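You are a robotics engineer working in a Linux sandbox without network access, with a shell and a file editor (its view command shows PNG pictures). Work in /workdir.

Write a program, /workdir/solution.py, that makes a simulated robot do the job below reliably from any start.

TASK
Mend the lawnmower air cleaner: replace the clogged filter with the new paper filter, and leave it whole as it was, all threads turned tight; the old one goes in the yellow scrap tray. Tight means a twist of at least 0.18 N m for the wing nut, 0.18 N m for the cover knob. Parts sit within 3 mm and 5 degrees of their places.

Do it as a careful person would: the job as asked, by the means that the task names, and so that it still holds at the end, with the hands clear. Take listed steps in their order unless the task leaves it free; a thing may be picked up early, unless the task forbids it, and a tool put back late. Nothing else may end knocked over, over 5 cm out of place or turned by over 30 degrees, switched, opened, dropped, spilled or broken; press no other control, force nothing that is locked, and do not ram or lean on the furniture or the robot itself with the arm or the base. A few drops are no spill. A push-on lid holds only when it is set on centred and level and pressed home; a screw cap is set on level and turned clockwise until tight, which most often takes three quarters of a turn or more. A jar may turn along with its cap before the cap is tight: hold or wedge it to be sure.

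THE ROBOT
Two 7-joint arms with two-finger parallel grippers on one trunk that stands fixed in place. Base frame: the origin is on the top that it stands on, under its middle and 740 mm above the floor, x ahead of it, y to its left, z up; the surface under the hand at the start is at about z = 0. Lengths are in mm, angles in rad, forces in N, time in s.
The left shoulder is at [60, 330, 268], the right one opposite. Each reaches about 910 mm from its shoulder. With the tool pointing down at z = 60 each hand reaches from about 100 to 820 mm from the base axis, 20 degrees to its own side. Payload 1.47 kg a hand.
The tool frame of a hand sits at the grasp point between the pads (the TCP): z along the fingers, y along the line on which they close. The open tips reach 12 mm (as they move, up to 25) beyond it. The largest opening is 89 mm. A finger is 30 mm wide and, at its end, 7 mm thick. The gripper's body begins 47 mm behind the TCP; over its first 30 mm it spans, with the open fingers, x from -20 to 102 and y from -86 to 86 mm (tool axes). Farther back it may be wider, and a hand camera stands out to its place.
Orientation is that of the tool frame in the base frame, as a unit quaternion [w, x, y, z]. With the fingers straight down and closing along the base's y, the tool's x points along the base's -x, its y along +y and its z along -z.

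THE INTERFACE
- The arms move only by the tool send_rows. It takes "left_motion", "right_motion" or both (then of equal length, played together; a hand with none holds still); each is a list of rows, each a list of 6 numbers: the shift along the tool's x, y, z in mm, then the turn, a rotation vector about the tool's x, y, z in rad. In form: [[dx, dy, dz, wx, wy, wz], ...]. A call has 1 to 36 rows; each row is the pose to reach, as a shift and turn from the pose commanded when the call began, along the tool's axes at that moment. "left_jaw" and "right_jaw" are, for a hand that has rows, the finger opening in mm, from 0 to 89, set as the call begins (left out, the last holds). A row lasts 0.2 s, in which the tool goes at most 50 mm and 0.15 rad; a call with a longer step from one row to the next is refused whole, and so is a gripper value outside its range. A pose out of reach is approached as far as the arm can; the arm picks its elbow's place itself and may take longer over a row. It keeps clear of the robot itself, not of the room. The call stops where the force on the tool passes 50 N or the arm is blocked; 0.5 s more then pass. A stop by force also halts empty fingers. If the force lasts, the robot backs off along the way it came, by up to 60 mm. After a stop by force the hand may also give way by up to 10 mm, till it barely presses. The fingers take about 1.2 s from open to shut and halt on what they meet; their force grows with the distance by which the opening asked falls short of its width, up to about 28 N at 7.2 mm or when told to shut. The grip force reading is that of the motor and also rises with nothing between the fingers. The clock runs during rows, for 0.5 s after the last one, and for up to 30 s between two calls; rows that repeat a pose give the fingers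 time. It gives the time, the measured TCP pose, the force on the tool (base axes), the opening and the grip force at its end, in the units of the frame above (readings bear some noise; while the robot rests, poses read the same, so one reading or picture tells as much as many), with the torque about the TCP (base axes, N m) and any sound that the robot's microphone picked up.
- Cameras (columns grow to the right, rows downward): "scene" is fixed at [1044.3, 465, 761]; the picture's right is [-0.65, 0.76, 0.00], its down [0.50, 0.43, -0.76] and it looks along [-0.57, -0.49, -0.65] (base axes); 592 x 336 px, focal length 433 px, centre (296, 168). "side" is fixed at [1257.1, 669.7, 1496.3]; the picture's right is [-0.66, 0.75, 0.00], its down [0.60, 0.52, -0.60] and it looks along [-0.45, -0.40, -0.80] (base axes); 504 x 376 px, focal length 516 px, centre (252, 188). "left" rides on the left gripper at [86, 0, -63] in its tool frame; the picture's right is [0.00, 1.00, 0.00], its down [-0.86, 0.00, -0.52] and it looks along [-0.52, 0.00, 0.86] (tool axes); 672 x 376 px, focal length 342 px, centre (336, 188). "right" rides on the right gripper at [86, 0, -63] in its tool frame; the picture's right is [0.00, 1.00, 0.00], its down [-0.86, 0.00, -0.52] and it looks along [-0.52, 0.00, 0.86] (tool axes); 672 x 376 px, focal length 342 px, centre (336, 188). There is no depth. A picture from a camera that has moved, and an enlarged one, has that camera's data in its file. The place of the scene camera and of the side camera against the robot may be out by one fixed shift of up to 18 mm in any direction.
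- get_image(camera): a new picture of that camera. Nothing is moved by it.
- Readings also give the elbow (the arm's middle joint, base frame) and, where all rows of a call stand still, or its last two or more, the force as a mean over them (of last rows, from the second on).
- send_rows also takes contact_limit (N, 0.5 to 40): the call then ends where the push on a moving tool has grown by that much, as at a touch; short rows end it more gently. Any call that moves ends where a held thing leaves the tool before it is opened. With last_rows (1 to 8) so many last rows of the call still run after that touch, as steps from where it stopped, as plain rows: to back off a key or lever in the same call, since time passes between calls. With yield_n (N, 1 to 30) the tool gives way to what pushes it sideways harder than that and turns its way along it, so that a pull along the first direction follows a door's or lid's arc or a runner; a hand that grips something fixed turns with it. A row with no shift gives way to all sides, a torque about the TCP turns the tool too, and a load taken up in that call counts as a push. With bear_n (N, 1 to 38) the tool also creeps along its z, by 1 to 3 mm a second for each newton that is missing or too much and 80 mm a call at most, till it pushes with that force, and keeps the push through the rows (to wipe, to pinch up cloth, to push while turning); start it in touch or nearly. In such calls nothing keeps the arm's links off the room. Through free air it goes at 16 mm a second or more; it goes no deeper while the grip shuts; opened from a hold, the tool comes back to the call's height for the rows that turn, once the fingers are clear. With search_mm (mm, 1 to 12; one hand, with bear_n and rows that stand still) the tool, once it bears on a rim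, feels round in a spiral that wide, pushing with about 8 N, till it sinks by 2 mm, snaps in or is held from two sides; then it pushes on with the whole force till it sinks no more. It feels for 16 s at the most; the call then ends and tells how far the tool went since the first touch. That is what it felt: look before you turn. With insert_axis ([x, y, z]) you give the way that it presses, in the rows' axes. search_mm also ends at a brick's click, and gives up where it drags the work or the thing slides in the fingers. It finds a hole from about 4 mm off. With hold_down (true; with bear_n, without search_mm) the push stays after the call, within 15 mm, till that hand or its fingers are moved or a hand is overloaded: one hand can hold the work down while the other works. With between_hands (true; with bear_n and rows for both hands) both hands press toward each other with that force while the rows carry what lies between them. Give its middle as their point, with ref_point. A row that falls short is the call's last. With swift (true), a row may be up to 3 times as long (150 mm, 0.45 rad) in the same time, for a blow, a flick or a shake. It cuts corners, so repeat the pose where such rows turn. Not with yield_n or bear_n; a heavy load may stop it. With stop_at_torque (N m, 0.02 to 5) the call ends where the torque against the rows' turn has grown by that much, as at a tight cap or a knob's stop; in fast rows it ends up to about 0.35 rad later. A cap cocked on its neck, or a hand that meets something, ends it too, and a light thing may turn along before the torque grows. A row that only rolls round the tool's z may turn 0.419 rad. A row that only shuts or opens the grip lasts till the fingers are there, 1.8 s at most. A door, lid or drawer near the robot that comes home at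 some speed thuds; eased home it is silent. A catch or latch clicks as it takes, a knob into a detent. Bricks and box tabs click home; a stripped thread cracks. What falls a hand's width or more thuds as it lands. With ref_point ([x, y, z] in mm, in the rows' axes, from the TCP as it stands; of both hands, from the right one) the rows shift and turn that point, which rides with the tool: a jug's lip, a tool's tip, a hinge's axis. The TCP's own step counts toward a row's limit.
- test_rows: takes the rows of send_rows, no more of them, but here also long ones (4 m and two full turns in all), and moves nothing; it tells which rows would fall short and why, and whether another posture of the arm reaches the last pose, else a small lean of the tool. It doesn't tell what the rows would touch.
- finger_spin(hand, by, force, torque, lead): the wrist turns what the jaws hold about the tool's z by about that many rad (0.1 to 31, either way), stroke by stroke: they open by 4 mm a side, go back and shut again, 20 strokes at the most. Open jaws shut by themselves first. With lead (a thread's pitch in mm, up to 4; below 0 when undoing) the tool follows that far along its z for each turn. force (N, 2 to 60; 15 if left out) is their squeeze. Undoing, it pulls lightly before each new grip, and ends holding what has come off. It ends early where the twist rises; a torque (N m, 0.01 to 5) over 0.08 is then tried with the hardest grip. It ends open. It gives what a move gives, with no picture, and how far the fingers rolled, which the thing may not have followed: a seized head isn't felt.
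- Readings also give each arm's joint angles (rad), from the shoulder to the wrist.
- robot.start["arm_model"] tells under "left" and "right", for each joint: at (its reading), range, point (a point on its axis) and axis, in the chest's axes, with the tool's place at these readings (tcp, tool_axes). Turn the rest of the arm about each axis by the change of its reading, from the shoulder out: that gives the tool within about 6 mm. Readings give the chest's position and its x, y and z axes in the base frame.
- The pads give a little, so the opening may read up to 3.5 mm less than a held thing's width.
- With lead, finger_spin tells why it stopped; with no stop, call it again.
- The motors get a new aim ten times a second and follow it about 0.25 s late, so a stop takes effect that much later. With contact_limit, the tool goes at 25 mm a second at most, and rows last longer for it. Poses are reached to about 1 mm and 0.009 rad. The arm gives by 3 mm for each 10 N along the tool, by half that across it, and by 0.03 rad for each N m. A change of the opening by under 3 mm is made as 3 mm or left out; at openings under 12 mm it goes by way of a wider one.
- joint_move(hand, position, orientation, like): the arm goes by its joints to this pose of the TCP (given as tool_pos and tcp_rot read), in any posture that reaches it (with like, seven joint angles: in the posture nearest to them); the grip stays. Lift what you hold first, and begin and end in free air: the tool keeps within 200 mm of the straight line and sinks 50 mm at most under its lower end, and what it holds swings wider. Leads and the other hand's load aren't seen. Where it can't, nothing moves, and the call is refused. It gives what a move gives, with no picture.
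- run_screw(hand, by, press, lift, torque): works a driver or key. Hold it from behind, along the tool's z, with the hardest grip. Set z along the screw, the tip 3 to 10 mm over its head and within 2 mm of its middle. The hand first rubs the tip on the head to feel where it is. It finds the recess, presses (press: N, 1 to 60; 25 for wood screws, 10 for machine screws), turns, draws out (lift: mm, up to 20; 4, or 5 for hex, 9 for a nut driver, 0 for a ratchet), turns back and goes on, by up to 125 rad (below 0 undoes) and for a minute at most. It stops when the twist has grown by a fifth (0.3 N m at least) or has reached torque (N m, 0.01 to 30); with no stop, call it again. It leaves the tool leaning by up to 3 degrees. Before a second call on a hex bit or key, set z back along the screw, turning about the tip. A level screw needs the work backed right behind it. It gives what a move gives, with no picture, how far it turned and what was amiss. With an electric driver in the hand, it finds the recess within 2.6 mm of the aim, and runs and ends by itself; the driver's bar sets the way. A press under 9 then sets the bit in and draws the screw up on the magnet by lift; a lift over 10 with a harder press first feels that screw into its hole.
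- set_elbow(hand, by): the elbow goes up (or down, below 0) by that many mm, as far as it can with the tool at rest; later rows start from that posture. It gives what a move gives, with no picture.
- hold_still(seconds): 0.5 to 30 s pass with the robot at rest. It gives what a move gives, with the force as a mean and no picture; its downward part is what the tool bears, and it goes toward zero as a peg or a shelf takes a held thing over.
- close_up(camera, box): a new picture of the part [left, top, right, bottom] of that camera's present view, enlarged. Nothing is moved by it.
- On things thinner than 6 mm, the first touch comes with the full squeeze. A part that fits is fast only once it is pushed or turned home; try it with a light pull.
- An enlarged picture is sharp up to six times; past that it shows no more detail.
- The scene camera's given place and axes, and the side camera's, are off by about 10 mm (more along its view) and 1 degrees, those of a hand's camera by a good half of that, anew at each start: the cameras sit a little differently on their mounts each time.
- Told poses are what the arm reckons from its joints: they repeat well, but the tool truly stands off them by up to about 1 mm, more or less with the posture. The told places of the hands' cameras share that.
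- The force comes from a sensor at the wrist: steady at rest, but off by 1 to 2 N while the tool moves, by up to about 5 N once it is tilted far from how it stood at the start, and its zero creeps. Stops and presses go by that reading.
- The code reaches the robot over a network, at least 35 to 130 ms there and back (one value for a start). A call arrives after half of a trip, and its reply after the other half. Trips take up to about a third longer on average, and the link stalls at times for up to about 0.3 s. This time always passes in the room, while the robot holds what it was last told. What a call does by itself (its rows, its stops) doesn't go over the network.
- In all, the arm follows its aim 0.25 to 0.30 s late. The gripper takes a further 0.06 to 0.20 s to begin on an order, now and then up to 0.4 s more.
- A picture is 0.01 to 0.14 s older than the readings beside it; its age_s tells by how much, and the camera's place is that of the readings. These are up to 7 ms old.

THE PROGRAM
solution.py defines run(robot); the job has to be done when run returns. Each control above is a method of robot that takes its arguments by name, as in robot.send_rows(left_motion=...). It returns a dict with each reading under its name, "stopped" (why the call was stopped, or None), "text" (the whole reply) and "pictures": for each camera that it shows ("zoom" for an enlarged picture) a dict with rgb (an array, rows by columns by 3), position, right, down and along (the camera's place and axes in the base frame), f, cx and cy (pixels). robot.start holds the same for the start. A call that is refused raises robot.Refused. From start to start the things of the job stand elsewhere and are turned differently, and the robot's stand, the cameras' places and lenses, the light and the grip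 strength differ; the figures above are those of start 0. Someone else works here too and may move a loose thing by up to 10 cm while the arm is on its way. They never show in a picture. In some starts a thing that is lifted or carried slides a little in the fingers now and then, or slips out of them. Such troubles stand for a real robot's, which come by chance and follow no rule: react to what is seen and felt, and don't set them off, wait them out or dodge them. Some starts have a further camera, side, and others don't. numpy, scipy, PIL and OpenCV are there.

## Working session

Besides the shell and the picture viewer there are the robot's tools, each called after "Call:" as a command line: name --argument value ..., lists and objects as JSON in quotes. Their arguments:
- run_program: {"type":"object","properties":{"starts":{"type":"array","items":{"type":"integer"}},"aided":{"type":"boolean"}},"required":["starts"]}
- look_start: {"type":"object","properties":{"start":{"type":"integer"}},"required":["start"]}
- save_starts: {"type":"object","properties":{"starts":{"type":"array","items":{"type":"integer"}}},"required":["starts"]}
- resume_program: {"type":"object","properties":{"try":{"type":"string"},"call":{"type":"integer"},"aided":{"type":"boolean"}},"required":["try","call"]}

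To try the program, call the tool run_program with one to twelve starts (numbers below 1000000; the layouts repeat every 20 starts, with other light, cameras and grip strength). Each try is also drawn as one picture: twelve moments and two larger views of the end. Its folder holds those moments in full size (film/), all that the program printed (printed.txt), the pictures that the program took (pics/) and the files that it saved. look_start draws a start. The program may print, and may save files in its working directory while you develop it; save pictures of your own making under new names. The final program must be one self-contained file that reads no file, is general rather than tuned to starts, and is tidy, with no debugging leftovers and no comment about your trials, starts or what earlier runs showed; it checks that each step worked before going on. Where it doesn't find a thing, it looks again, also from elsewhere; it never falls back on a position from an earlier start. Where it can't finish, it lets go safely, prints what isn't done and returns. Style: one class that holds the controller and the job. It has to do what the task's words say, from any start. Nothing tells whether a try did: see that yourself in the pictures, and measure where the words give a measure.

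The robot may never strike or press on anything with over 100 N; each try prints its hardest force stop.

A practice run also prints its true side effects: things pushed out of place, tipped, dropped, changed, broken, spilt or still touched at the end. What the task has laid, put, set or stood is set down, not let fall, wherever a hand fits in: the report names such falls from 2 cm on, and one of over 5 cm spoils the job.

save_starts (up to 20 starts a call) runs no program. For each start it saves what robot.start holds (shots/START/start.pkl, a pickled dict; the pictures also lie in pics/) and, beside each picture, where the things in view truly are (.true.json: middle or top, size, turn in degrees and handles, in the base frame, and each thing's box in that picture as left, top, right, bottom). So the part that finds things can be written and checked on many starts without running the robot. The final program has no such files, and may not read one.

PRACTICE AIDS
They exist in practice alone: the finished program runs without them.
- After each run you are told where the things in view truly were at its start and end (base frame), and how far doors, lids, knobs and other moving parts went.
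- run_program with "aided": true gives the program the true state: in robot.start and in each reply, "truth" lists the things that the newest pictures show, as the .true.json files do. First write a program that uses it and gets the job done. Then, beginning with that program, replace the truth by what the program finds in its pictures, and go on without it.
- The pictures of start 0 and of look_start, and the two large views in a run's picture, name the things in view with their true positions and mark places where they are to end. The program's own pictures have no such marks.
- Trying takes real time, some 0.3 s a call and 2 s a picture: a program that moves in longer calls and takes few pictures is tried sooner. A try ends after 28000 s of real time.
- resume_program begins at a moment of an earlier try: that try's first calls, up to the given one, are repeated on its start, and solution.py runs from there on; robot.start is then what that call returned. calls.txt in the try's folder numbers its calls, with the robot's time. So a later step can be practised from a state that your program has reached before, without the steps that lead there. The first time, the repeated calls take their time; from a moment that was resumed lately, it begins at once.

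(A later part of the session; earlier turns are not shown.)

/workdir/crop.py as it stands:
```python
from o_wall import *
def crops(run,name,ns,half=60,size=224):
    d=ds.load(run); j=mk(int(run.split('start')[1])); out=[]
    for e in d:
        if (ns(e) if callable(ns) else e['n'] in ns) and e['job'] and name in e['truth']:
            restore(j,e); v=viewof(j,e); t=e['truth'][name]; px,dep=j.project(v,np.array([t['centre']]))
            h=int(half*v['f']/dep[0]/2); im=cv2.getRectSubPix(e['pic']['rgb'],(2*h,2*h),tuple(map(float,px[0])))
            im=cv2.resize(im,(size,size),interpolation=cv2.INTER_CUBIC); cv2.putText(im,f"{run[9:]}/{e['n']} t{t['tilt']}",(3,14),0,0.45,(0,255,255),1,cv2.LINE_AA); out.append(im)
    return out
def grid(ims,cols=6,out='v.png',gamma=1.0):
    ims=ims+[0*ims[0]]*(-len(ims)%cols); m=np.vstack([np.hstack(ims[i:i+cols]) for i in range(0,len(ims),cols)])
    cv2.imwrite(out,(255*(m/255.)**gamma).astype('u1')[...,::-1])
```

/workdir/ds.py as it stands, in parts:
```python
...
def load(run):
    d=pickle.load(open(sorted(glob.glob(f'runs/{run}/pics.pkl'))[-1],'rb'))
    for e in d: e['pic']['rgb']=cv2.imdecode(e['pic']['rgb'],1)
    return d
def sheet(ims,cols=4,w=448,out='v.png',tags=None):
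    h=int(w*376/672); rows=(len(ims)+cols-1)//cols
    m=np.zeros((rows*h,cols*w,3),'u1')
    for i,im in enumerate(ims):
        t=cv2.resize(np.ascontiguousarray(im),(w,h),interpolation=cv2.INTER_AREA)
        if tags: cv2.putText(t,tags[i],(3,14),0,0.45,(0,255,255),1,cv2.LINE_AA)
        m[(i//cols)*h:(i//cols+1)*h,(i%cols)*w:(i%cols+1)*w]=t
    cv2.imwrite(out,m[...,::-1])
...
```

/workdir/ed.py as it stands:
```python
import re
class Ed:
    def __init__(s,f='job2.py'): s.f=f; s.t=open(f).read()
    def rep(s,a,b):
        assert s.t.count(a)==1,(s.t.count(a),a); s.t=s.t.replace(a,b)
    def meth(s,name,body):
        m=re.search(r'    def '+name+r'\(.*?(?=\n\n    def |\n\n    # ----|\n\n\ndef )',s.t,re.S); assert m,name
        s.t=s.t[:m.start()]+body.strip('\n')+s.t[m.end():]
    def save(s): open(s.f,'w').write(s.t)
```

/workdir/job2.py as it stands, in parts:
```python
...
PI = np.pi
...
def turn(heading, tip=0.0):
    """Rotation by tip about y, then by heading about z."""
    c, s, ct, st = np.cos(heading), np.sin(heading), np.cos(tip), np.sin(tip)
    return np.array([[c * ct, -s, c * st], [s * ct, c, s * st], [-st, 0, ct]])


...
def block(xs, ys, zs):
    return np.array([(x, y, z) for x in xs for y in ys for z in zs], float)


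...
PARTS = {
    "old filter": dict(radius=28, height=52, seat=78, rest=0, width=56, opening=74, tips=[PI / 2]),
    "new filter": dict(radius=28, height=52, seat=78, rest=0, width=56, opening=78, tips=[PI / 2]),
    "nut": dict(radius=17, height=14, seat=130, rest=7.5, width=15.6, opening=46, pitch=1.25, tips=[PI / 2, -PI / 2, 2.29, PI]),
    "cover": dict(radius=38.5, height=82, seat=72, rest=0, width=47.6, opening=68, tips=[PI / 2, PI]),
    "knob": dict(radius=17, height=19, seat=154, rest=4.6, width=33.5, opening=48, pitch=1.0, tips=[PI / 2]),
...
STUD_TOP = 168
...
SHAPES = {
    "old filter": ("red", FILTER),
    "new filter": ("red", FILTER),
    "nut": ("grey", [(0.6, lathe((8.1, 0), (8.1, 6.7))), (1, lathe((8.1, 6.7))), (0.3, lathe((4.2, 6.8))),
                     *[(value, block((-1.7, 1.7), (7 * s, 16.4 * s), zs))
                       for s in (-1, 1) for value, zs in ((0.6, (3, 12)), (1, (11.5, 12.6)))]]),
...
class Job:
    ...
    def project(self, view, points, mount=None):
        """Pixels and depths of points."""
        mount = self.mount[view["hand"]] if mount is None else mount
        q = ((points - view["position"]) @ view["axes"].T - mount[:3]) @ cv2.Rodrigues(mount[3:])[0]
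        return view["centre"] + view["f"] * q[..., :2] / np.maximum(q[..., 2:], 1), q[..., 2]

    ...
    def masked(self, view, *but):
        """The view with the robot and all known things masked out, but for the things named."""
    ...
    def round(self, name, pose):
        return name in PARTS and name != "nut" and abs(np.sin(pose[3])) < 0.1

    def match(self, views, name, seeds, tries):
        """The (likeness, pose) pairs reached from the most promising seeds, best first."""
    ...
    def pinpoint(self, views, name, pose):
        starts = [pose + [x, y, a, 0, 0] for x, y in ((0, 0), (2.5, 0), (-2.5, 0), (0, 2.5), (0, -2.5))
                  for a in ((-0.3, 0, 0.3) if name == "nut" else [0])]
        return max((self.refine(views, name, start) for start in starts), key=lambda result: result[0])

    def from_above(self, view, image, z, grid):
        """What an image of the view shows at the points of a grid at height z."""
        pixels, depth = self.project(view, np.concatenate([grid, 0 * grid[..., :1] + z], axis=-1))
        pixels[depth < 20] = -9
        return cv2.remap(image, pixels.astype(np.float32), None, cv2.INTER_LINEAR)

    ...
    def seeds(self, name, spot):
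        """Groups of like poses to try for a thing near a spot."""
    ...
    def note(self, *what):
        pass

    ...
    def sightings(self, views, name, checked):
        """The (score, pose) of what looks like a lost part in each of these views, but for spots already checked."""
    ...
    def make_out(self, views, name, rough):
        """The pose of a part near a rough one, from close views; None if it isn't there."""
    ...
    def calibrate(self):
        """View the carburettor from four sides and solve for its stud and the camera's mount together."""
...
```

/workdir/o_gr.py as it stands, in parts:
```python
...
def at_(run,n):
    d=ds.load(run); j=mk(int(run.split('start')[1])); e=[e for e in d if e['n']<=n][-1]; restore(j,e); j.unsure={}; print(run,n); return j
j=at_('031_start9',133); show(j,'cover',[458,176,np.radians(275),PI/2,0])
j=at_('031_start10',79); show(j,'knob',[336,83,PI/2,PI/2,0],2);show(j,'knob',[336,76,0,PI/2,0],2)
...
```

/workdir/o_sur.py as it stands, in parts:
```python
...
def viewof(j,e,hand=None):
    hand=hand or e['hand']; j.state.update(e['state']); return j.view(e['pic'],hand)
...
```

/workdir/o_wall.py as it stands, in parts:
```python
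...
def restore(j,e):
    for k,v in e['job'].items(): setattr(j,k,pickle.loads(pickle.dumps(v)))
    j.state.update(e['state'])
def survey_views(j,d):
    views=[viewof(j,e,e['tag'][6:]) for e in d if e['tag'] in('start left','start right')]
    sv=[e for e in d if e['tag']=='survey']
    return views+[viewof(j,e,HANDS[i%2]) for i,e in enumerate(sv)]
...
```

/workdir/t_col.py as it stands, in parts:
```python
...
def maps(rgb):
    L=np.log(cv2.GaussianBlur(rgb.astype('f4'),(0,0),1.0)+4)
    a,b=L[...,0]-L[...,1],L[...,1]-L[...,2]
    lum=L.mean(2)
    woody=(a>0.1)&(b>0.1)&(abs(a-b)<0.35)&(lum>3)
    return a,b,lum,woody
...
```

```bash
cd /workdir && cat > p8.py <<'EOF'
from ed import Ed
e=Ed()
e.rep('''                local = [(u, v, 14, min(265, (v + 100) * 1.9))''','''                local = [(u, v, 14, 0, min(265, (v + 100) * 1.9))''')
e.rep('''                local = [(u, v, 4, 35) for u in np.linspace(-72, 72, 11) for v in np.linspace(-52, 52, 8)
                         if abs(u) > 70 or abs(v) > 50] + [(u, 0, 50, 4) for u in (-22, 22)]''',
'''                local = [(u, v, 4, 0, 35) for u in np.linspace(-72, 72, 11) for v in np.linspace(-52, 52, 8)
                         if abs(u) > 70 or abs(v) > 50] + [(u, 0, 50, 0, 4) for u in (-22, 22)]''')
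e.rep('''                local = [(u, v, 25, 10) for u in (-72, -24, 24, 72) for v in (-47, 0, 47)]
                local += [(u, 0, 32, 76) for u in (-60, 60)] + [(0, 0, 42, 76), (0, 0, 8, STUD_TOP)]
                local += [(0, 0, PARTS[n]["radius"], PARTS[n]["seat"] + PARTS[n]["height"]) for n in self.stack if n != but]''',
'''                local = [(u, v, 25, 0, 9) for u in (-72, -24, 24, 72) for v in (-47, 0, 47)]
                local += [(60, 0, 32, 0, 76), (14, 0, 34, 0, 76), (0, 0, 42, 60, 76), (0, 0, 8, 0, STUD_TOP)]
                local += [(0, 0, PARTS[n]["radius"], 72, PARTS[n]["seat"] + PARTS[n]["height"]) for n in self.stack if n != but]''')
e.rep('''axis=1).max(), points[:, 2].max())] * (name != but)
            columns += [(*(pose[:2] + turn(pose[2])[:2, :2] @ (u, v)), r, 0, top) for u, v, r, top in local]''',
'''axis=1).max(), 0, points[:, 2].max())] * (name != but)
            columns += [(*(pose[:2] + turn(pose[2])[:2, :2] @ (u, v)), *size) for u, v, *size in local]''')
e.rep("block((-80, 80), (-24, 24), (12, 66))]","block((-20, 80), (-24, 24), (12, 66))]")
e.rep('''            elif name in PARTS and name != "nut":
                headings = [[0]]''','''            elif name == "carburettor" and name in self.places:
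                headings = self.places[name][2] + headings - PI / 3
            elif name in PARTS and name != "nut":
                headings = [[0]]''')
e.rep('''        close = self.calibrate()
''','''        close = self.calibrate()
        self.tell_ends(close)
''')
e.rep('''    # ---- Handling
''','''    def tell_ends(self, views):
        """Point the carburettor's heading at the end of its plate that bears the bright barrel."""
        pose = self.places["carburettor"]
        barrel = (block(np.arange(46, 70, 2), np.arange(-10, 11, 2), [0]) @ turn(pose[2]).T)[None, :, :2]
        ahead, behind = (sum(np.maximum(0, self.from_above(view, view["maps"]["grey"], 55, pose[:2] + end * barrel)).sum()
                             for view in views) for end in (1, -1))
        pose[2] += PI * (behind > ahead)

    # ---- Handling
''')
e.save()
EOF
python p8.py && python - <<'EOF'
import re
t=open('o_gr.py').read()
t=t.replace("restore(j,e); j.unsure={};","restore(j,e); j.unsure={}; j.places['carburettor'][2]+=PI*(np.cos(np.radians(e['truth']['carburettor']['yaw'])-j.places['carburettor'][2])<0);")
open('o_gr.py','w').write(t)
EOF
python o_gr.py 2>&1 | cut -c1-170 | sed -n '17,27p'
```

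```text
031_start4 491
  nut left 17.9 [281.1 229.4  25.2] z [-0.  0. -1.] axis [-0.73  0.2   0.66] 52 False roll -0.28 76 0.02
  nut left 18.3 [280.3 226.7  25.2] z [-0. -0. -1.] axis [-0.75 -0.    0.66] 54 False roll -0.56 76 0.02
  nut right 15.9 [281.1 229.4  25.2] z [ 0. -0. -1.] axis [ 0.73 -0.2   0.66] 52 False roll -1.8 76 0.01
  nut right 16.2 [280.3 226.7  25.2] z [ 0.  0. -1.] axis [0.75 0.   0.66] 54 False roll -2.07 76 0.02
031_start1 366
  nut left 15.1 [387.5  96.4  39.1] z [-0.39 -0.35 -0.85] axis [-0.52  0.   -0.85] 52.0 False roll -1.12 200 0.03
  nut left 19.8 [387.5  96.4  39.1] z [-0.39 -0.35 -0.85] axis [-0.52  0.   -0.85] 41.0 False roll -1.12 200 0.03
  nut right 15.1 [387.5  96.4  39.1] z [-0.39 -0.35 -0.85] axis [-0.52  0.   -0.85] 52.0 False roll 0.15 200 0.03
  nut right 19.7 [387.5  96.4  39.1] z [-0.39 -0.35 -0.85] axis [-0.52  0.   -0.85] 41.0 False roll 0.15 200 0.03
031_start12 703
```

```bash
cd /workdir && cat > o_ex.py <<'EOF'
from crop import *
import sys,time
def prep(r):
    d=ds.load(r); j=mk(int(r.split('start')[1]))
    es=[e for e in d if 'calibrate' in e['tag']][-4:]
    k=[i for i,e in enumerate(d) if e is es[-1]][0]
    restore(j,d[k+1]); j.unsure={}; j.held=None
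    views=survey_views(j,d); close=[viewof(j,e) for e in es]; j.tell_ends(close)
    j.first_views=[j.masked(v) for v in views+close]; j.heading=j.places['carburettor'][2]
    return d,j
def back(j,e):
    restore(j,e); c=j.places['carburettor']; c[2]+=PI*(np.cos(c[2]-j.heading)<0)
    if isinstance(j.unsure,set): j.unsure={n:j.aim[j.hand][0] for n in j.unsure}
def run(r,only=None):
    d,j=prep(r); notes=[]
    j.note=lambda *a: notes.append(a)
    groups=[]
    for k,e in enumerate(d):
        if not(e['job'] and 'look_around' in e['tag']): continue
        if groups and groups[-1][0]==k-1 and len(groups[-1][1])<3 and e['n']-groups[-1][1][-1]['n']<12: groups[-1][0]=k; groups[-1][1].append(e)
        else: groups.append([k,[e]])
    done=[]
    for _,g in groups:
        name=sorted(g[0]['job']['unsure'])[0]; t=g[-1]['truth'][name]
        if only and name not in only: continue
        views=[]
        for e in g: back(j,e); views.append(viewof(j,e))
        rough=j.places[name]; off=np.linalg.norm(rough[:2]-t['centre'][:2])
        key=(name,t['tilt'],t['yaw'],tuple(np.round(rough[:2]/20)))
        if key in done: continue
        done.append(key)
        t0=time.time(); p=j.make_out(views,name,rough); res=[n for n in notes if n[0]==name][-1][1]
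        print(r,g[-1]['n'],len(g),name,f'off{off:.0f}',t['tilt'],t['yaw'],'->',None if p is None else f"{np.degrees(p[3]):.0f} {np.degrees(p[2]):.0f} {np.round(p[:2]-t['centre'][:2],1)} z{p[4]:.0f}",' | '.join(f"{a+2*b:.2f}={a:.2f} {b:.2f} t{q[3]:.1f}" for a,b,q in sorted(res,key=lambda x:-x[0]-2*x[1])[:2]),round(time.time()-t0),flush=True)
if __name__=='__main__':
    for r in sys.argv[1:]: run(r)
EOF
(timeout 560 python o_ex.py 031_start1 031_start4 031_start7 030_start3 > a.txt 2>&1 &) ; timeout 560 python o_ex.py 031_start9 031_start10 031_start12 030_start9 > b.txt 2>&1; sleep 5; cat a.txt b.txt
```

```text
031_start1 77 3 knob off510 0 -65.0 -> None 0.24=0.06 0.09 t1.6 | 0.23=0.06 0.08 t1.6 1
031_start1 98 3 knob off1 0 -65.0 -> 0 0 [-0.7 -2.1] z0 0.83=0.30 0.26 t0.0 | 0.83=0.30 0.26 t0.0 1
031_start1 163 3 cover off2 90 135.0 -> 90 45 [0.2 0.7] z0 1.44=0.70 0.37 t1.6 | 1.44=0.70 0.37 t1.6 2
031_start1 186 3 cover off0 0 62.0 -> 0 0 [-0.5  1.2] z0 1.29=0.77 0.26 t0.0 | 0.60=0.42 0.09 t1.6 1
031_start1 224 3 cover off1 90 -54.0 -> 90 217 [-0.1  1. ] z0 1.28=0.67 0.31 t1.6 | 1.28=0.67 0.30 t1.6 1
031_start1 246 3 cover off0 0 83.0 -> 0 0 [0. 1.] z0 1.32=0.77 0.27 t0.0 | 0.60=0.42 0.09 t1.6 1
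031_start1 329 3 nut off10 0 28.0 -> 0 120 [-0.3  0.8] z0 1.17=0.37 0.40 t0.0 | 0.72=0.11 0.31 t3.1 6
031_start1 354 3 nut off324 0 155.0 -> 131 173 [211.4 222.3] z0 0.61=0.02 0.30 t2.3 | 0.43=0.03 0.20 t0.0 6
031_start1 366 3 nut off2 0 155.0 -> 131 238 [-0.8 -0.8] z10 0.74=0.03 0.36 t2.3 | 0.73=0.03 0.35 t3.1 4
031_start1 381 3 nut off253 0 155.0 -> None 0.42=-0.01 0.22 t1.6 | 0.42=-0.00 0.21 t1.6 4
031_start1 399 3 nut off87 0 155.0 -> None 0.32=-0.03 0.17 t-1.6 | 0.30=-0.01 0.15 t2.3 5
031_start1 426 3 nut off170 0 155.0 -> None 0.36=-0.01 0.19 t1.6 | 0.34=-0.01 0.18 t2.3 6
031_start1 454 3 nut off194 0 155.0 -> None 0.37=0.02 0.17 t3.1 | 0.34=0.00 0.17 t1.6 10
031_start1 481 3 nut off90 0 155.0 -> 90 17 [-85.1 -11.8] z10 0.49=0.05 0.22 t1.6 | 0.47=0.06 0.20 t-1.6 6
031_start1 514 3 nut off247 0 155.0 -> 90 180 [-231.4   85.7] z0 0.51=-0.01 0.26 t1.6 | 0.50=0.02 0.24 t0.0 6
031_start1 546 3 nut off395 0 155.0 -> None 0.20=0.04 0.08 t2.3 | 0.20=0.04 0.08 t2.3 6
031_start1 588 3 nut off260 0 155.0 -> -90 272 [-231.1  133. ] z0 0.50=0.03 0.23 t-1.6 | 0.49=0.04 0.23 t-1.6 6
031_start1 645 3 nut off109 0 155.0 -> None 0.37=0.02 0.18 t2.3 | 0.36=0.04 0.16 t1.6 6
031_start1 736 3 nut off194 0 155.0 -> None 0.38=-0.01 0.19 t2.3 | 0.35=0.00 0.17 t-1.6 8
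031_start1 783 3 nut off105 0 155.0 -> None 0.41=0.03 0.19 t-1.6 | 0.39=0.01 0.19 t2.3 4
031_start4 78 3 knob off2 90 -85.0 -> 90 366 [-0.6  0.2] z0 1.07=0.48 0.30 t1.6 | 1.07=0.48 0.29 t1.6 1
031_start4 102 3 knob off17 180 171.0 -> 180 0 [0.8 0.9] z0 1.21=0.61 0.30 t3.1 | 1.21=0.61 0.30 t0.0 1
031_start4 125 3 knob off7 90 -18.0 -> 90 253 [0.2 2.1] z0 1.29=0.57 0.36 t1.6 | 1.29=0.57 0.36 t1.6 1
031_start9 82 3 knob off2 0 140.0 -> 0 -0 [0.2 0.9] z0 1.09=0.52 0.28 t0.0 | 0.51=0.28 0.12 t1.6 1
031_start9 133 3 cover off2 90 5.0 -> 90 274 [-1.4  1.2] z0 1.11=0.57 0.27 t1.6 | 1.11=0.57 0.27 t1.6 2
031_start9 165 3 cover off3 90 6.0 -> 90 276 [-1.3  0.5] z0 1.14=0.57 0.28 t1.6 | 1.14=0.57 0.28 t1.6 2
031_start9 196 3 cover off27 90 5.0 -> 90 276 [-0.3  0. ] z0 1.12=0.53 0.29 t1.6 | 1.11=0.53 0.29 t1.6 2
031_start9 228 3 cover off6 90 7.0 -> 90 277 [-0.4  0.7] z0 1.13=0.56 0.29 t1.6 | 1.13=0.56 0.28 t1.6 2
031_start10 79 3 knob off10 90 0.0 -> 90 450 [ 0.2 -0.4] z0 0.83=0.23 0.30 t1.6 | 0.78=0.23 0.27 t1.6 2
031_start10 103 3 knob off119 90 0.0 -> None 0.34=0.12 0.11 t1.6 | 0.34=0.09 0.12 t1.6 1
031_start10 140 3 knob off355 90 0.0 -> None 0.36=0.12 0.12 t1.6 | 0.36=0.12 0.12 t1.6 1
031_start10 177 3 knob off395 90 0.0 -> None 0.14=0.01 0.07 t1.6 | 0.13=0.01 0.06 t1.6 1
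031_start10 201 3 knob off37 90 0.0 -> None 0.27=0.03 0.12 t1.6 | 0.26=0.03 0.12 t1.6 2
031_start10 243 3 knob off627 90 0.0 -> None 0.25=0.06 0.10 t1.6 | 0.25=0.05 0.10 t1.6 1
031_start10 255 3 knob off663 90 0.0 -> None 0.23=0.09 0.07 t1.6 | 0.23=0.08 0.07 t1.6 1
031_start10 270 3 knob off628 90 0.0 -> None 0.27=0.08 0.10 t1.6 | 0.24=0.08 0.08 t1.6 1
031_start10 285 3 knob off685 90 0.0 -> None 0.24=0.09 0.07 t1.6 | 0.24=0.10 0.07 t1.6 1
031_start10 300 3 knob off627 90 0.0 -> None 0.31=0.08 0.11 t1.6 | 0.31=0.09 0.11 t1.6 1
031_start10 315 3 knob off642 90 0.0 -> None 0.26=0.05 0.11 t1.6 | 0.25=0.03 0.11 t1.6 1
031_start10 393 3 knob off633 90 0.0 -> None 0.27=0.09 0.09 t1.6 | 0.26=0.09 0.09 t1.6 1
031_start10 423 3 knob off668 90 0.0 -> None 0.33=0.11 0.11 t1.6 | 0.32=0.12 0.10 t1.6 1
031_start10 435 3 knob off657 90 0.0 -> None 0.31=0.15 0.08 t1.6 | 0.31=0.14 0.08 t1.6 1
031_start12 97 3 knob off195 180 -39.0 -> 90 109 [ -87. -179.] z10 0.50=0.10 0.20 t1.6 | 0.40=0.06 0.17 t1.6 1
031_start12 117 3 knob off3 180 -39.0 -> 180 -0 [-1.7 -0.8] z0 1.21=0.56 0.32 t3.1 | 0.61=0.29 0.16 t1.6 1
031_start12 154 3 knob off3 90 44.0 -> 90 494 [-0.3 -1.5] z0 1.17=0.56 0.31 t1.6 | 1.10=0.56 0.27 t1.6 1
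031_start12 185 3 knob off7 0 0.0 -> 0 -0 [-1.  -0.8] z0 1.34=0.59 0.37 t0.0 | 0.56=0.29 0.14 t1.6 1
031_start12 260 3 cover off3 90 152.0 -> 90 242 [-1.7 -1.6] z0 1.32=0.74 0.29 t1.6 | 1.32=0.74 0.29 t1.6 1
031_start12 293 3 cover off2 90 111.0 -> 90 201 [-1.6 -1.6] z0 1.34=0.75 0.29 t1.6 | 0.66=0.45 0.11 t1.6 1
031_start12 326 3 cover off2 0 40.0 -> 0 -0 [-1.9 -1. ] z0 1.38=0.80 0.29 t0.0 | 0.59=0.41 0.09 t1.6 1
031_start12 374 3 cover off2 90 -111.0 -> 90 -21 [-1.4 -0.3] z0 1.33=0.72 0.30 t1.6 | 1.33=0.72 0.30 t1.6 1
031_start12 405 3 cover off0 0 59.0 -> 0 0 [-1.2 -0.3] z0 1.42=0.80 0.31 t0.0 | 0.56=0.40 0.08 t1.6 1
031_start12 508 3 nut off3 0 -60.0 -> 0 28 [-1.9 -1.3] z0 1.08=0.26 0.41 t0.0 | 0.54=0.07 0.23 t3.1 5
031_start12 557 3 nut off2 90 -51.0 -> -90 218 [-1.2 -1. ] z0 0.86=0.19 0.33 t-1.6 | 0.54=0.09 0.22 t2.3 5
031_start12 646 3 nut off8 0 -51.0 -> 0 39 [-0.5  0.5] z0 1.04=0.30 0.37 t0.0 | 0.53=0.07 0.23 t3.1 7
031_start12 703 3 nut off156 151 -127.0 -> None 0.41=-0.00 0.21 t-1.6 | 0.38=0.00 0.19 t2.3 5
031_start12 718 3 nut off157 151 -127.0 -> 90 140 [-110.7  105.8] z0 0.50=0.01 0.25 t1.6 | 0.47=0.02 0.23 t2.3 5
031_start12 738 3 nut off14 151 -127.0 -> None 0.34=0.08 0.13 t0.0 | 0.34=0.03 0.16 t-1.6 6
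031_start12 762 3 nut off139 151 -127.0 -> None 0.30=0.05 0.13 t1.6 | 0.29=0.03 0.13 t1.6 8
031_start12 783 3 nut off163 151 -127.0 -> None 0.34=0.08 0.13 t0.0 | 0.33=0.03 0.15 t2.3 6
030_start9 81 3 knob off1 0 143.0 -> 0 0 [-0.8 -0.2] z0 1.16=0.44 0.36 t0.0 | 0.59=0.29 0.15 t1.6 1
030_start9 115 2 knob off2 180 -141.0 -> 180 0 [0.3 0.6] z0 1.09=0.52 0.28 t3.1 | 0.67=0.34 0.17 t1.6 0
030_start9 182 2 knob off4 90 -14.0 -> 90 79 [0.3 1.9] z0 1.08=0.47 0.30 t1.6 | 1.04=0.47 0.29 t1.6 0
030_start9 251 2 knob off3 180 6.0 -> 180 0 [-0.6  0.9] z0 0.97=0.52 0.22 t3.1 | 0.58=0.32 0.13 t1.6 0
030_start9 354 3 cover off19 90 -1.0 -> 90 269 [-0.3 -0.1] z0 1.09=0.59 0.25 t1.6 | 1.09=0.59 0.25 t1.6 2
030_start9 384 3 cover off1 90 -1.0 -> 90 270 [-0.6  0.2] z0 1.12=0.60 0.26 t1.6 | 1.11=0.60 0.26 t1.6 2
```

```bash
cd /workdir && sleep 100; tail -n +24 a.txt; pgrep -f o_ex.py
```

```text
031_start4 147 3 knob off10 0 -14.0 -> 0 -0 [-0.6  0.6] z0 1.28=0.58 0.35 t0.0 | 1.28=0.58 0.35 t0.0 1
031_start4 256 3 cover off3 90 94.0 -> 90 184 [-1.1  2.2] z0 0.78=0.40 0.19 t1.6 | 0.78=0.41 0.18 t1.6 2
031_start4 282 3 cover off7 0 85.0 -> 0 0 [-0.3  0.6] z0 1.41=0.74 0.34 t0.0 | 0.54=0.32 0.11 t1.6 1
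031_start4 319 3 cover off1 0 80.0 -> 0 0 [-0.   0.6] z0 1.38=0.74 0.32 t0.0 | 0.60=0.41 0.09 t1.6 1
031_start4 422 3 nut off2 180 69.0 -> 180 159 [-0.1  0.8] z0 0.71=0.11 0.30 t3.1 | 0.61=0.16 0.23 t0.0 4
031_start4 446 3 nut off30 0 120.0 -> 0 30 [0.2 0.1] z0 0.99=0.22 0.38 t0.0 | 0.69=0.08 0.31 t3.1 6
031_start4 491 3 nut off2 131 97.0 -> None 0.45=0.04 0.21 t2.3 | 0.41=0.04 0.19 t2.3 5
031_start4 507 3 nut off227 131 97.0 -> None 0.43=0.04 0.19 t-1.6 | 0.35=0.05 0.15 t0.0 6
031_start4 522 3 nut off287 131 97.0 -> None 0.45=0.01 0.22 t1.6 | 0.44=0.01 0.21 t1.6 7
031_start4 537 3 nut off255 131 97.0 -> None 0.20=0.01 0.09 t3.1 | 0.18=0.00 0.09 t-1.6 5
031_start4 555 3 nut off259 131 97.0 -> None 0.44=0.00 0.22 t3.1 | 0.36=0.03 0.17 t0.0 5
031_start4 576 3 nut off357 131 97.0 -> None 0.38=0.05 0.16 t3.1 | 0.36=0.08 0.14 t0.0 5
031_start4 625 3 nut off268 131 97.0 -> None 0.38=-0.00 0.19 t1.6 | 0.37=-0.01 0.19 t3.1 7
031_start4 634 3 nut off272 131 97.0 -> None 0.44=0.05 0.19 t2.3 | 0.43=0.05 0.19 t1.6 5
031_start4 709 3 nut off274 131 97.0 -> None 0.45=0.05 0.20 t2.3 | 0.41=0.05 0.18 t1.6 5
031_start4 739 3 nut off285 131 97.0 -> None 0.43=0.01 0.21 t1.6 | 0.38=-0.01 0.19 t1.6 6
031_start4 763 3 nut off379 131 97.0 -> None 0.33=0.05 0.14 t2.3 | 0.33=0.04 0.14 t2.3 6
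031_start7 78 3 knob off3 180 -22.0 -> 180 0 [-0.1 -0.4] z0 1.13=0.60 0.27 t3.1 | 0.58=0.30 0.14 t1.6 1
031_start7 101 3 knob off5 90 150.0 -> 90 240 [1.2 1.2] z0 1.15=0.48 0.33 t1.6 | 1.14=0.48 0.33 t1.6 1
031_start7 124 3 knob off2 0 126.0 -> 0 -0 [-0.4 -0.2] z0 1.28=0.55 0.37 t0.0 | 0.58=0.33 0.13 t1.6 1
031_start7 195 3 cover off1 14 -155.0 -> 0 -0 [0.3 0.9] z10 0.71=0.55 0.08 t0.0 | 0.60=0.46 0.07 t0.0 2
031_start7 216 3 cover off341 14 -155.0 -> None 0.34=0.07 0.13 t1.6 | 0.31=0.08 0.12 t1.6 2
031_start7 307 3 cover off14 14 -155.0 -> 0 0 [1.  0.3] z10 0.74=0.57 0.08 t0.0 | 0.73=0.57 0.08 t0.0 3
031_start7 638 3 cover off9 14 -155.0 -> 0 0 [0.4 0. ] z10 0.70=0.53 0.08 t0.0 | 0.70=0.53 0.08 t0.0 3
030_start3 73 2 knob off1 0 -11.0 -> 0 0 [ 0.1 -1. ] z0 1.18=0.57 0.31 t0.0 | 0.59=0.34 0.13 t1.6 0
030_start3 143 3 knob off7 90 -105.0 -> 90 345 [ 1.3 -1.3] z0 1.13=0.46 0.34 t1.6 | 1.12=0.46 0.33 t1.6 1
030_start3 165 3 knob off13 180 173.0 -> 180 -0 [ 1.  -1.7] z0 1.06=0.55 0.25 t3.1 | 1.06=0.55 0.25 t0.0 1
030_start3 189 3 knob off3 90 -148.0 -> 90 122 [ 0.6 -0.3] z0 1.15=0.58 0.28 t1.6 | 1.14=0.58 0.28 t1.6 1
030_start3 225 3 knob off16 0 40.0 -> 0 0 [-0.4 -1.2] z0 1.21=0.54 0.33 t0.0 | 1.21=0.54 0.33 t0.0 1
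030_start3 267 3 knob off0 0 -58.0 -> 0 -0 [ 0.7 -0.3] z0 0.98=0.54 0.22 t0.0 | 0.48=0.28 0.10 t1.6 1
030_start3 287 3 knob off1 0 -58.0 -> 0 0 [-0.4  0. ] z0 0.93=0.45 0.24 t0.0 | 0.48=0.21 0.13 t1.6 1
030_start3 357 3 cover off1 0 -70.0 -> 0 -0 [ 0.2 -1. ] z0 1.29=0.76 0.27 t0.0 | 0.50=0.36 0.07 t1.6 1
030_start3 391 2 cover off1 0 -100.0 -> 0 -0 [ 0.3 -0.5] z0 1.26=0.68 0.29 t0.0 | 0.58=0.42 0.08 t1.6 1
8746
8748
```

```bash
cd /workdir && pkill -f o_ex.py; cat > o_see.py <<'EOF'
from o_ex import *
def both(run,name,ns,half=70,size=200):
    d,j=prep(run); out=[]; maps=[]
    for e in d:
        if e['n'] in ns and e['job']:
            back(j,e); v=j.masked(viewof(j,e),name); t=e['truth'][name]; px,dep=j.project(v,np.array([t['centre']]))
            h=int(half*v['f']/dep[0]/2); c=tuple(map(float,px[0]))
            im=cv2.resize(cv2.getRectSubPix(e['pic']['rgb'],(2*h,2*h),c),(size,size),interpolation=cv2.INTER_CUBIC)
            cv2.putText(im,f"{run[9:]}/{e['n']} t{t['tilt']}",(3,14),0,0.45,(0,255,255),1,cv2.LINE_AA); out.append(im)
            m=cv2.resize(cv2.getRectSubPix(v['maps'][SHAPES[name][0]],(2*h,2*h),c),(size,size)); maps.append(cv2.cvtColor((127+127*m).astype('u1'),cv2.COLOR_GRAY2RGB))
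    return out,maps
if __name__=='__main__':
    ims=[]
    for a,b in [(('031_start4',range(484,492)),('031_start4',range(415,423))),(('031_start1',range(359,367)),('031_start12',range(731,739)))]:
        o1,m1=both(a[0],'nut',a[1]); o2,m2=both(b[0],'nut',b[1]); ims+=o1[-3:]+o2[-3:]+m1[-3:]+m2[-3:]
    grid(ims,6)
EOF
python o_see.py
```

```text
(no output)
```

View /workdir/v.png

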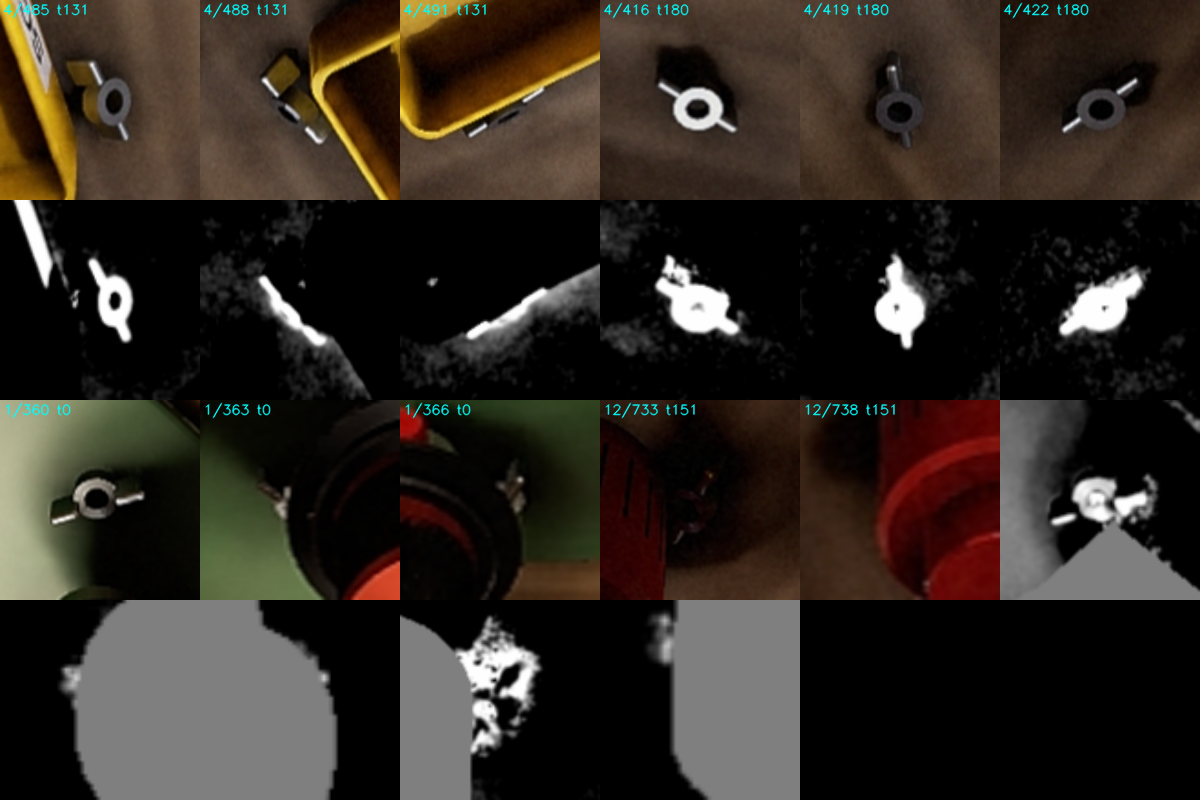

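```bash
cd /workdir && cat > o_nov.py <<'EOF'
from o_ex import *
import os
def groups_of(d):
    groups=[]
    for k,e in enumerate(d):
        if not(e['job'] and 'look_around' in e['tag']): continue
        if groups and groups[-1][0]==k-1 and len(groups[-1][1])<3 and e['n']-groups[-1][1][-1]['n']<12: groups[-1][0]=k; groups[-1][1].append(e)
        else: groups.append([k,[e]])
    return [g for _,g in groups]
def content(j,v,name,pose):
    r=PARTS[name]['radius']; grid_=pose[:2]+np.mgrid[-r:r+.1:r/12,-r:r+.1:r/12].T; z=pose[4]+PARTS[name]['height']/2
    seen=j.from_above(v,v['seen'].astype('f4'),z,grid_); m=j.from_above(v,v['maps'][SHAPES[name][0]],z,grid_)
    return np.maximum(0,m).mean()/seen.mean() if seen.mean()>0.6 else np.nan
if __name__=='__main__':
  for r in sys.argv[1:]:
    d,j=prep(r); done=[]; ims=[]
    for g in groups_of(d):
        name=sorted(g[0]['job']['unsure'])[0]; t=g[-1]['truth'][name]
        if name!='nut': continue
        views=[]
        for e in g: back(j,e); views.append(viewof(j,e))
        rough=j.places[name]; off=np.linalg.norm(rough[:2]-t['centre'][:2])
        key=(name,t['tilt'],t['yaw'],tuple(np.round(rough[:2]/20)))
        if key in done: continue
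        done.append(key)
        if off<35: rough=np.array([*t['centre'][:2],0,0,rough[4]])
        views=[j.masked(v,name) for v in views]
        print(r,g[-1]['n'],f'off{off:.0f}',np.round(rough[:2]),'now',np.round([content(j,v,name,rough) for v in views],2),'before',np.round([content(j,v,name,rough) for v in j.first_views],2))
EOF
python o_nov.py 031_start1 031_start4 031_start12
```

```text
031_start1 329 off10 [517.  56.] now [0.22 0.11 0.18] before [ 0.  0.  0.  0.  0.  0. nan nan]
031_start1 354 off324 [598. 340.] now [0.02  nan 0.19] before [nan nan nan nan nan nan nan nan]
031_start1 366 off2 [386.  95.] now [0.17  nan  nan] before [nan nan  0. nan nan nan nan  0.]
031_start1 381 off253 [149. 183.] now [0.4  0.64 0.1 ] before [ nan  nan 0.63 0.09  nan 0.42 0.46 0.52]
031_start1 399 off87 [299.  97.] now [0.53 0.48 0.48] before [ nan 0.56 0.58 0.52 0.5   nan  nan  nan]
031_start1 426 off170 [406. 264.] now [0.07 0.   0.13] before [0.02 0.13 0.06  nan 0.17 0.   0.    nan]
031_start1 454 off194 [407. 288.] now [0.05 0.   0.12] before [0.01 0.14 0.06 0.08 0.2  0.   0.    nan]
031_start1 481 off90 [299.  72.] now [0.54 0.57 0.6 ] before [ nan 0.61 0.63 0.67 0.6   nan  nan  nan]
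031_start1 514 off247 [155. 182.] now [0.34 0.65 0.17] before [ nan  nan 0.62 0.08  nan 0.4  0.42 0.47]
031_start1 546 off395 [731. 287.] now [0.02  nan 0.02] before [nan nan nan nan nan nan nan nan]
031_start1 588 off260 [156. 215.] now [0.55 0.11 0.58] before [ nan  nan 0.58 0.03  nan  nan  nan  nan]
031_start1 645 off109 [295.  35.] now [0.55 0.53 0.59] before [ nan 0.65 0.64 0.67  nan 0.49 0.55  nan]
031_start1 736 off194 [418. 286.] now [0.19 0.   0.1 ] before [0.01 0.13 0.06 0.06 0.24 0.   0.    nan]
031_start1 783 off105 [307.  26.] now [0.57 0.79  nan] before [ nan 0.61 0.73 0.62 0.48 0.83 0.84  nan]
031_start4 422 off2 [333. 341.] now [0.32 0.24 0.27] before [nan  0. nan  0.  0.  0. nan nan]
031_start4 446 off30 [325. 376.] now [0.29 0.38 0.28] before [nan  0. nan  0. nan nan nan nan]
031_start4 491 off2 [291. 228.] now [0.17 0.09 0.09] before [ nan  nan 0.   0.   0.   0.01 0.    nan]
031_start4 507 off227 [493. 331.] now [0.12  nan 0.1 ] before [nan nan nan nan nan nan nan nan]
031_start4 522 off287 [48. 75.] now [0.6  0.43 0.47] before [ nan  nan 0.64 0.48  nan 0.41 0.46 0.49]
031_start4 537 off255 [516. 348.] now [0.07  nan 0.02] before [nan nan nan nan nan nan nan nan]
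031_start4 555 off259 [ 52. 127.] now [0.43 0.38 0.47] before [ nan  nan 0.56 0.35  nan 0.37 0.37 0.53]
031_start4 576 off357 [ 365. -122.] now [0.67 0.73 0.76] before [ 0.  0.  0.  0.  0.  0. nan nan]
031_start4 625 off268 [58. 95.] now [0.68 0.62 0.42] before [ nan  nan 0.68 0.59  nan 0.53 0.57 0.6 ]
031_start4 634 off272 [153.  -6.] now [0.55 0.55 0.51] before [ nan  nan 0.66  nan 0.65  nan  nan  nan]
031_start4 709 off274 [157. -11.] now [0.58 0.61 0.65] before [ nan  nan 0.66  nan 0.63  nan  nan  nan]
031_start4 739 off285 [52. 73.] now [0.54 0.42 0.44] before [ nan  nan 0.59 0.44  nan 0.37 0.41 0.45]
031_start4 763 off379 [669. 262.] now [0.25  nan 0.3 ] before [nan nan nan nan nan nan nan nan]
031_start12 508 off3 [366. 134.] now [0.23 0.17 0.22] before [ 0.  0.  0.  0.  0. nan nan  0.]
031_start12 557 off2 [450.   3.] now [0.31 0.23 0.31] before [ 0.  0.  0.  0. nan nan  0.  0.]
031_start12 646 off8 [ 344. -225.] now [0.17 0.21 0.22] before [ 0.  0.  0.  0. nan nan  0.  0.]
031_start12 703 off156 [246.  75.] now [0.52 0.46 0.52] before [ nan  nan 0.54  nan  nan 0.54  nan 0.5 ]
031_start12 718 off157 [233. 301.] now [0.67 0.63 0.68] before [ nan  nan 0.6  0.32 0.42  nan  nan  nan]
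031_start12 738 off14 [347. 193.] now [0.12 0.3   nan] before [ 0.  0.  0.  0.  0. nan nan  0.]
031_start12 762 off139 [486. 194.] now [0.25 0.   0.  ] before [0.   0.05 0.34 0.    nan  nan  nan  nan]
031_start12 783 off163 [280. 341.] now [0.21 0.03 0.11] before [ nan  nan  nan 0.06 0.12  nan  nan  nan]
```

```bash
cd /workdir && cat > p9.py <<'EOF'
from ed import Ed
e=Ed()
e.meth('fits','''
    def novelty(self, views, name, spot):
        """From -0.3 if a part's colour showed at this spot all along, to 0.3 if it has newly appeared there."""
        grid, z = spot[:2] + np.mgrid[-1:1:25j, -1:1:25j].T * PARTS[name]["radius"], PARTS[name]["height"] / 2
        now, before = ([np.maximum(0, self.from_above(view, view["maps"][SHAPES[name][0]], z, grid)).mean() for view in group
                        if self.from_above(view, view["seen"], z, grid).mean() > 0.6] for group in (views, self.first_views))
        return np.clip(1.5 * np.median(now or [0]) - 3 * np.median(before or [0.05]), -0.3, 0.3)

    def fits(self, views, name, groups, tries=1):
        """(likeness, edge fit, pose) of the best matches from groups of seeds."""
        matches = [found for seeds in groups for found in self.match(views, name, seeds, tries)]
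        results = []
        for likeness, pose in sorted(matches, key=lambda found: -found[0])[:4 * len(views)]:
            novelty = self.novelty(views, name, pose) if name in PARTS else 0
            if name != "nut":  # only the nut, which mirrors what is around it, needs credit for being new
                novelty = min(novelty, 0)
            results.append((likeness / len(views) + novelty, *self.pinpoint(views, name, pose)))
        self.note(name, results)
        return results
''')
e.rep('''and all(np.linalg.norm(spot - other) > 25 for other in checked)]''','''and all(np.linalg.norm(spot - other) > 25 for other in checked) and self.novelty([view], name, spot) > -0.1]''')
e.rep("if score < 0.46:","if score < 0.6:")
e.rep('''least = {"nut": (0.08, 0.22),''','''least = {"nut": (0.15, 0.22),''')
e.save()
EOF
python p9.py && cat > o_sight.py <<'EOF'
from o_ex import *
# sightings in every view taken while a part was lost
for r in sys.argv[1:]:
    d,j=prep(r); seen={}
    for e in d:
        if not e['job'] or not e['job']['unsure'] or 'examine' not in e['tag'] or 'look_around' in e['tag']: continue
        name=sorted(e['job']['unsure'])[0]; t=e['truth'][name]; key=(name,t['tilt'],t['yaw'])
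        seen[key]=seen.get(key,0)+1
        if seen[key]>4: continue
        back(j,e); j.places.pop(name,None); j.unsure[name]=np.array(t['centre'])+(100,0,0); v=viewof(j,e); t0=time.time()
        px,dep=j.project(v,np.array([t['centre']])); u,w=px[0]; vis=0<=u<672 and 0<=w<376 and j.masked(v,name)['seen'][int(w),int(u)]
        res=sorted(j.sightings([v],name,[]),key=lambda x:-x[0])
        print(r,e['n'],name,t['tilt'],'vis' if vis else '---',' | '.join(f"{s:.2f} {'TRUE' if np.linalg.norm(p[:2]-t['centre'][:2])<30 else np.round(p[:2])}" for s,p in res),round(time.time()-t0),flush=True)
EOF
(timeout 570 python o_sight.py 031_start1 031_start4 031_start7 > a.txt 2>&1 &) ; timeout 570 python o_sight.py 031_start9 031_start10 031_start12 > b.txt 2>&1; sleep 20; cat a.txt b.txt
```

```text
031_start1 68 knob 0 --- 0.50 [428.  -6.] | 0.50 [423. 138.] | 0.43 [425.  69.] | 0.15 [305. -24.] | 0.11 [404.  72.] 1
031_start1 81 knob 0 --- 0.21 [415.  87.] 0
031_start1 84 knob 0 --- 0.64 [423. 139.] | 0.49 [426.  67.] | 0.41 [441.  11.] | 0.24 [ 413. -170.] | 0.15 [402.  72.] 1
031_start1 87 knob 0 vis 1.25 TRUE | 0.56 [422. 141.] | 0.44 [430.  73.] | 0.22 [ 411. -170.] | 0.09 [397.  77.] 1
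031_start1 143 cover 90 vis 0.52 TRUE | 0.42 [ 369. -186.] 1
031_start1 148 cover 90 ---  0
031_start1 151 cover 90 vis 0.71 TRUE | 0.34 [ 362. -192.] 1
031_start1 154 cover 90 vis 1.42 TRUE | 0.27 [ 382. -194.] 1
031_start1 215 cover 90 vis 1.48 TRUE | 0.47 [499. 237.] | 0.44 [ 371. -184.] 1
031_start1 344 nut 0 vis 0.71 [423.  32.] | 0.63 [407. 145.] | 0.62 [393. -22.] | 0.56 [304. 141.] | 0.18 [282. -34.] 4
031_start1 357 nut 0 --- 0.84 TRUE | 0.39 [189. 304.] 2
031_start1 369 nut 0 --- 0.89 TRUE 1
031_start1 372 nut 0 vis 1.22 TRUE | 0.65 [379. -18.] | 0.64 [386. 148.] | 0.60 [302. 142.] | 0.08 [301. -23.] 5
031_start4 69 knob 90 vis 1.08 TRUE | 0.80 [426. 210.] | 0.74 [426. 185.] | 0.72 [425. 147.] 1
031_start4 189 cover 90 --- 0.51 [337. 246.] | 0.42 TRUE | 0.25 [400. 159.] | 0.19 [337. 122.] 2
031_start4 194 cover 90 --- 0.63 [347. 194.] 1
031_start4 197 cover 90 --- 0.54 TRUE | 0.47 [396. 170.] | 0.30 [156. -25.] | 0.25 [299. 107.] 2
031_start4 200 cover 90 --- 0.59 TRUE | 0.42 [346. 138.] | 0.32 [ 322. -242.] 1
031_start4 310 cover 0 vis 1.29 TRUE | 0.43 [136. 151.] | 0.32 [440. 158.] | 0.26 [116. 274.] | 0.25 [303. 145.] 2
031_start4 413 nut 180 vis 1.34 TRUE | 0.63 [418. 140.] | 0.59 [287.  36.] | 0.51 [415. 209.] | 0.48 [213.  57.] 6
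031_start4 475 nut 131 vis 0.76 TRUE | 0.43 [434. 198.] | 0.33 [52. 25.] | 0.26 [128. 365.] 4
031_start4 482 nut 131 vis 1.15 TRUE | 0.78 [ 383. -127.] | 0.55 [305. 159.] | 0.45 [127. 349.] | 0.41 [ 85. 210.] 5
031_start4 494 nut 131 vis 1.17 TRUE | 0.77 [ 386. -120.] | 0.58 [306. 159.] | 0.43 [126. 357.] 4
031_start4 497 nut 131 vis 0.89 TRUE | 0.43 [430. 167.] | 0.14 [123. 357.] 3
031_start7 69 knob 180 vis 1.20 TRUE | 0.76 [161. 180.] | 0.62 [166. 214.] | 0.18 [122. 346.] | 0.13 [-67.  52.] 1
031_start7 166 cover 14 vis 0.93 TRUE | 0.36 [205. 256.] | 0.19 [494. 291.] 1
031_start7 171 cover 14 --- 0.52 TRUE 0
031_start7 174 cover 14 vis 0.91 TRUE | 0.28 [493. 294.] 1
031_start7 177 cover 14 vis 0.94 TRUE 1
031_start9 73 knob 0 vis 0.95 TRUE | 0.59 [529.  52.] | 0.55 [484. 115.] | 0.53 [426. 229.] 1
031_start9 124 cover 90 vis 1.29 TRUE | 0.65 [294. 139.] | 0.41 [555.  98.] | 0.15 [213. 326.] | 0.12 [314. 361.] 2
031_start10 70 knob 90 vis 0.62 TRUE | 0.54 [ 53. 132.] | 0.50 [284. -65.] | 0.39 [430. 132.] | 0.24 [127. 346.] 1
031_start10 82 knob 90 vis 0.91 TRUE | 0.57 [ 84. 211.] | 0.37 [134. 341.] 1
031_start10 85 knob 90 vis 0.77 TRUE | 0.63 [ 62. 135.] | 0.47 [46. 78.] | 0.37 [277. -81.] | 0.27 [124. 345.] 1
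031_start10 88 knob 90 vis 1.06 TRUE | 0.53 [ 69. 127.] | 0.47 [62. 96.] | 0.46 [ 47. 152.] | 0.29 [ 373. -244.] 1
031_start12 79 knob 180 --- 0.69 TRUE | 0.43 [237. 294.] | 0.40 [165.  33.] | 0.40 [308.  61.] | 0.32 [267.  11.] 1
031_start12 104 knob 180 vis 1.11 TRUE | 0.69 [242. 293.] | 0.61 [256. 306.] | 0.43 [266.  12.] | 0.26 [301. -26.] 1
031_start12 241 cover 90 vis 0.83 TRUE | 0.29 [442. 224.] | 0.22 [450. 102.] | 0.21 [ 276. -151.] 2
031_start12 248 cover 90 vis 1.54 TRUE | 0.37 [264. 642.] | 0.21 [71.  2.] 1
031_start12 359 cover 90 vis 1.37 TRUE | 0.26 [67. 30.] | 0.22 [ 280. -152.] 1
031_start12 494 nut 0 vis 1.21 TRUE | 0.55 [314.  69.] | 0.49 [310.  85.] | 0.34 [340. 192.] 5
031_start12 543 nut 90 vis 1.23 TRUE | 0.53 [316.  65.] | 0.48 [305.  85.] | 0.31 [347. 179.] | 0.07 [ 419. -140.] 6
031_start12 681 nut 151 vis 0.72 TRUE | 0.50 [309.  88.] | 0.11 [ 418. -141.] 3
031_start12 707 nut 151 vis 0.59 TRUE | 0.48 [128. 475.] | 0.44 [191. 537.] | 0.42 [ 63. 417.] | 0.24 [105. -48.] 5
031_start12 722 nut 151 vis 0.53 TRUE | 0.44 [201. 550.] | 0.41 [ 73. 425.] | 0.23 [142. 491.] | 0.18 [110. -39.] 5
031_start12 725 nut 151 vis 0.71 TRUE | 0.23 [ 421. -155.] | 0.11 [ 98. -11.] 3
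```

```bash
cd /workdir && cat > o_t.py <<'EOF'
from o_ex import *
d,j=prep('031_start4'); ims=[]
for e in d:
    if e['job'] and (e['n']==482 or 566<=e['n']<=576):
        back(j,e); v=j.masked(viewof(j,e),'nut'); print(e['n'],{k:np.round(p[:2]) for k,p in j.places.items()},{k:t.get('centre') for k,t in e['truth'].items() if k in PARTS})
        px,_=j.project(v,np.array([[375,-123,7.]])); im=e['pic']['rgb'].copy(); cv2.circle(im,tuple(map(int,px[0])),30,(0,255,255),1)
        ims+=[im,cv2.cvtColor((127+127*v['maps']['grey']).astype('u1'),cv2.COLOR_GRAY2RGB)]
ds.sheet(ims[:6],2,560)
EOF
python o_t.py
```

```text
482 {'leaflet': array([560., 110.]), 'carburettor': array([213., -43.]), 'tray': array([359., 170.]), 'new filter': array([ 317., -229.]), 'knob': array([360., -90.]), 'cover': array([370.,  10.])} {'new filter': [321.0, -256.0, 26.0], 'cover': [370.0, 9.0, 41.0], 'knob': [373.0, -125.0, 10.0], 'old filter': [213.0, -43.0, 104.0], 'nut': [291.0, 228.0, 6.0]}
567 {'leaflet': array([560., 110.]), 'carburettor': array([213., -43.]), 'tray': array([359., 170.]), 'new filter': array([ 317., -229.]), 'knob': array([360., -90.]), 'cover': array([370.,  10.])} {'new filter': [321.0, -256.0, 26.0], 'cover': [370.0, 9.0, 41.0], 'knob': [373.0, -125.0, 10.0], 'old filter': [213.0, -43.0, 104.0], 'nut': [291.0, 228.0, 6.0]}
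570 {'leaflet': array([560., 110.]), 'carburettor': array([213., -43.]), 'tray': array([359., 170.]), 'new filter': array([ 317., -229.]), 'knob': array([360., -90.]), 'cover': array([370.,  10.]), 'nut': array([ 365., -122.])} {'new filter': [321.0, -256.0, 26.0], 'cover': [370.0, 9.0, 41.0], 'knob': [373.0, -125.0, 10.0], 'old filter': [213.0, -43.0, 104.0], 'nut': [291.0, 228.0, 6.0]}
573 {'leaflet': array([560., 110.]), 'carburettor': array([213., -43.]), 'tray': array([359., 170.]), 'new filter': array([ 317., -229.]), 'knob': array([360., -90.]), 'cover': array([370.,  10.]), 'nut': array([ 365., -122.])} {'new filter': [321.0, -256.0, 26.0], 'cover': [370.0, 9.0, 41.0], 'knob': [373.0, -125.0, 10.0], 'old filter': [213.0, -43.0, 104.0], 'nut': [291.0, 228.0, 6.0]}
576 {'leaflet': array([560., 110.]), 'carburettor': array([213., -43.]), 'tray': array([359., 170.]), 'new filter': array([ 317., -229.]), 'knob': array([360., -90.]), 'cover': array([370.,  10.]), 'nut': array([ 365., -122.])} {'new filter': [321.0, -256.0, 26.0], 'cover': [370.0, 9.0, 41.0], 'knob': [373.0, -125.0, 10.0], 'old filter': [213.0, -43.0, 104.0], 'nut': [291.0, 228.0, 6.0]}
```

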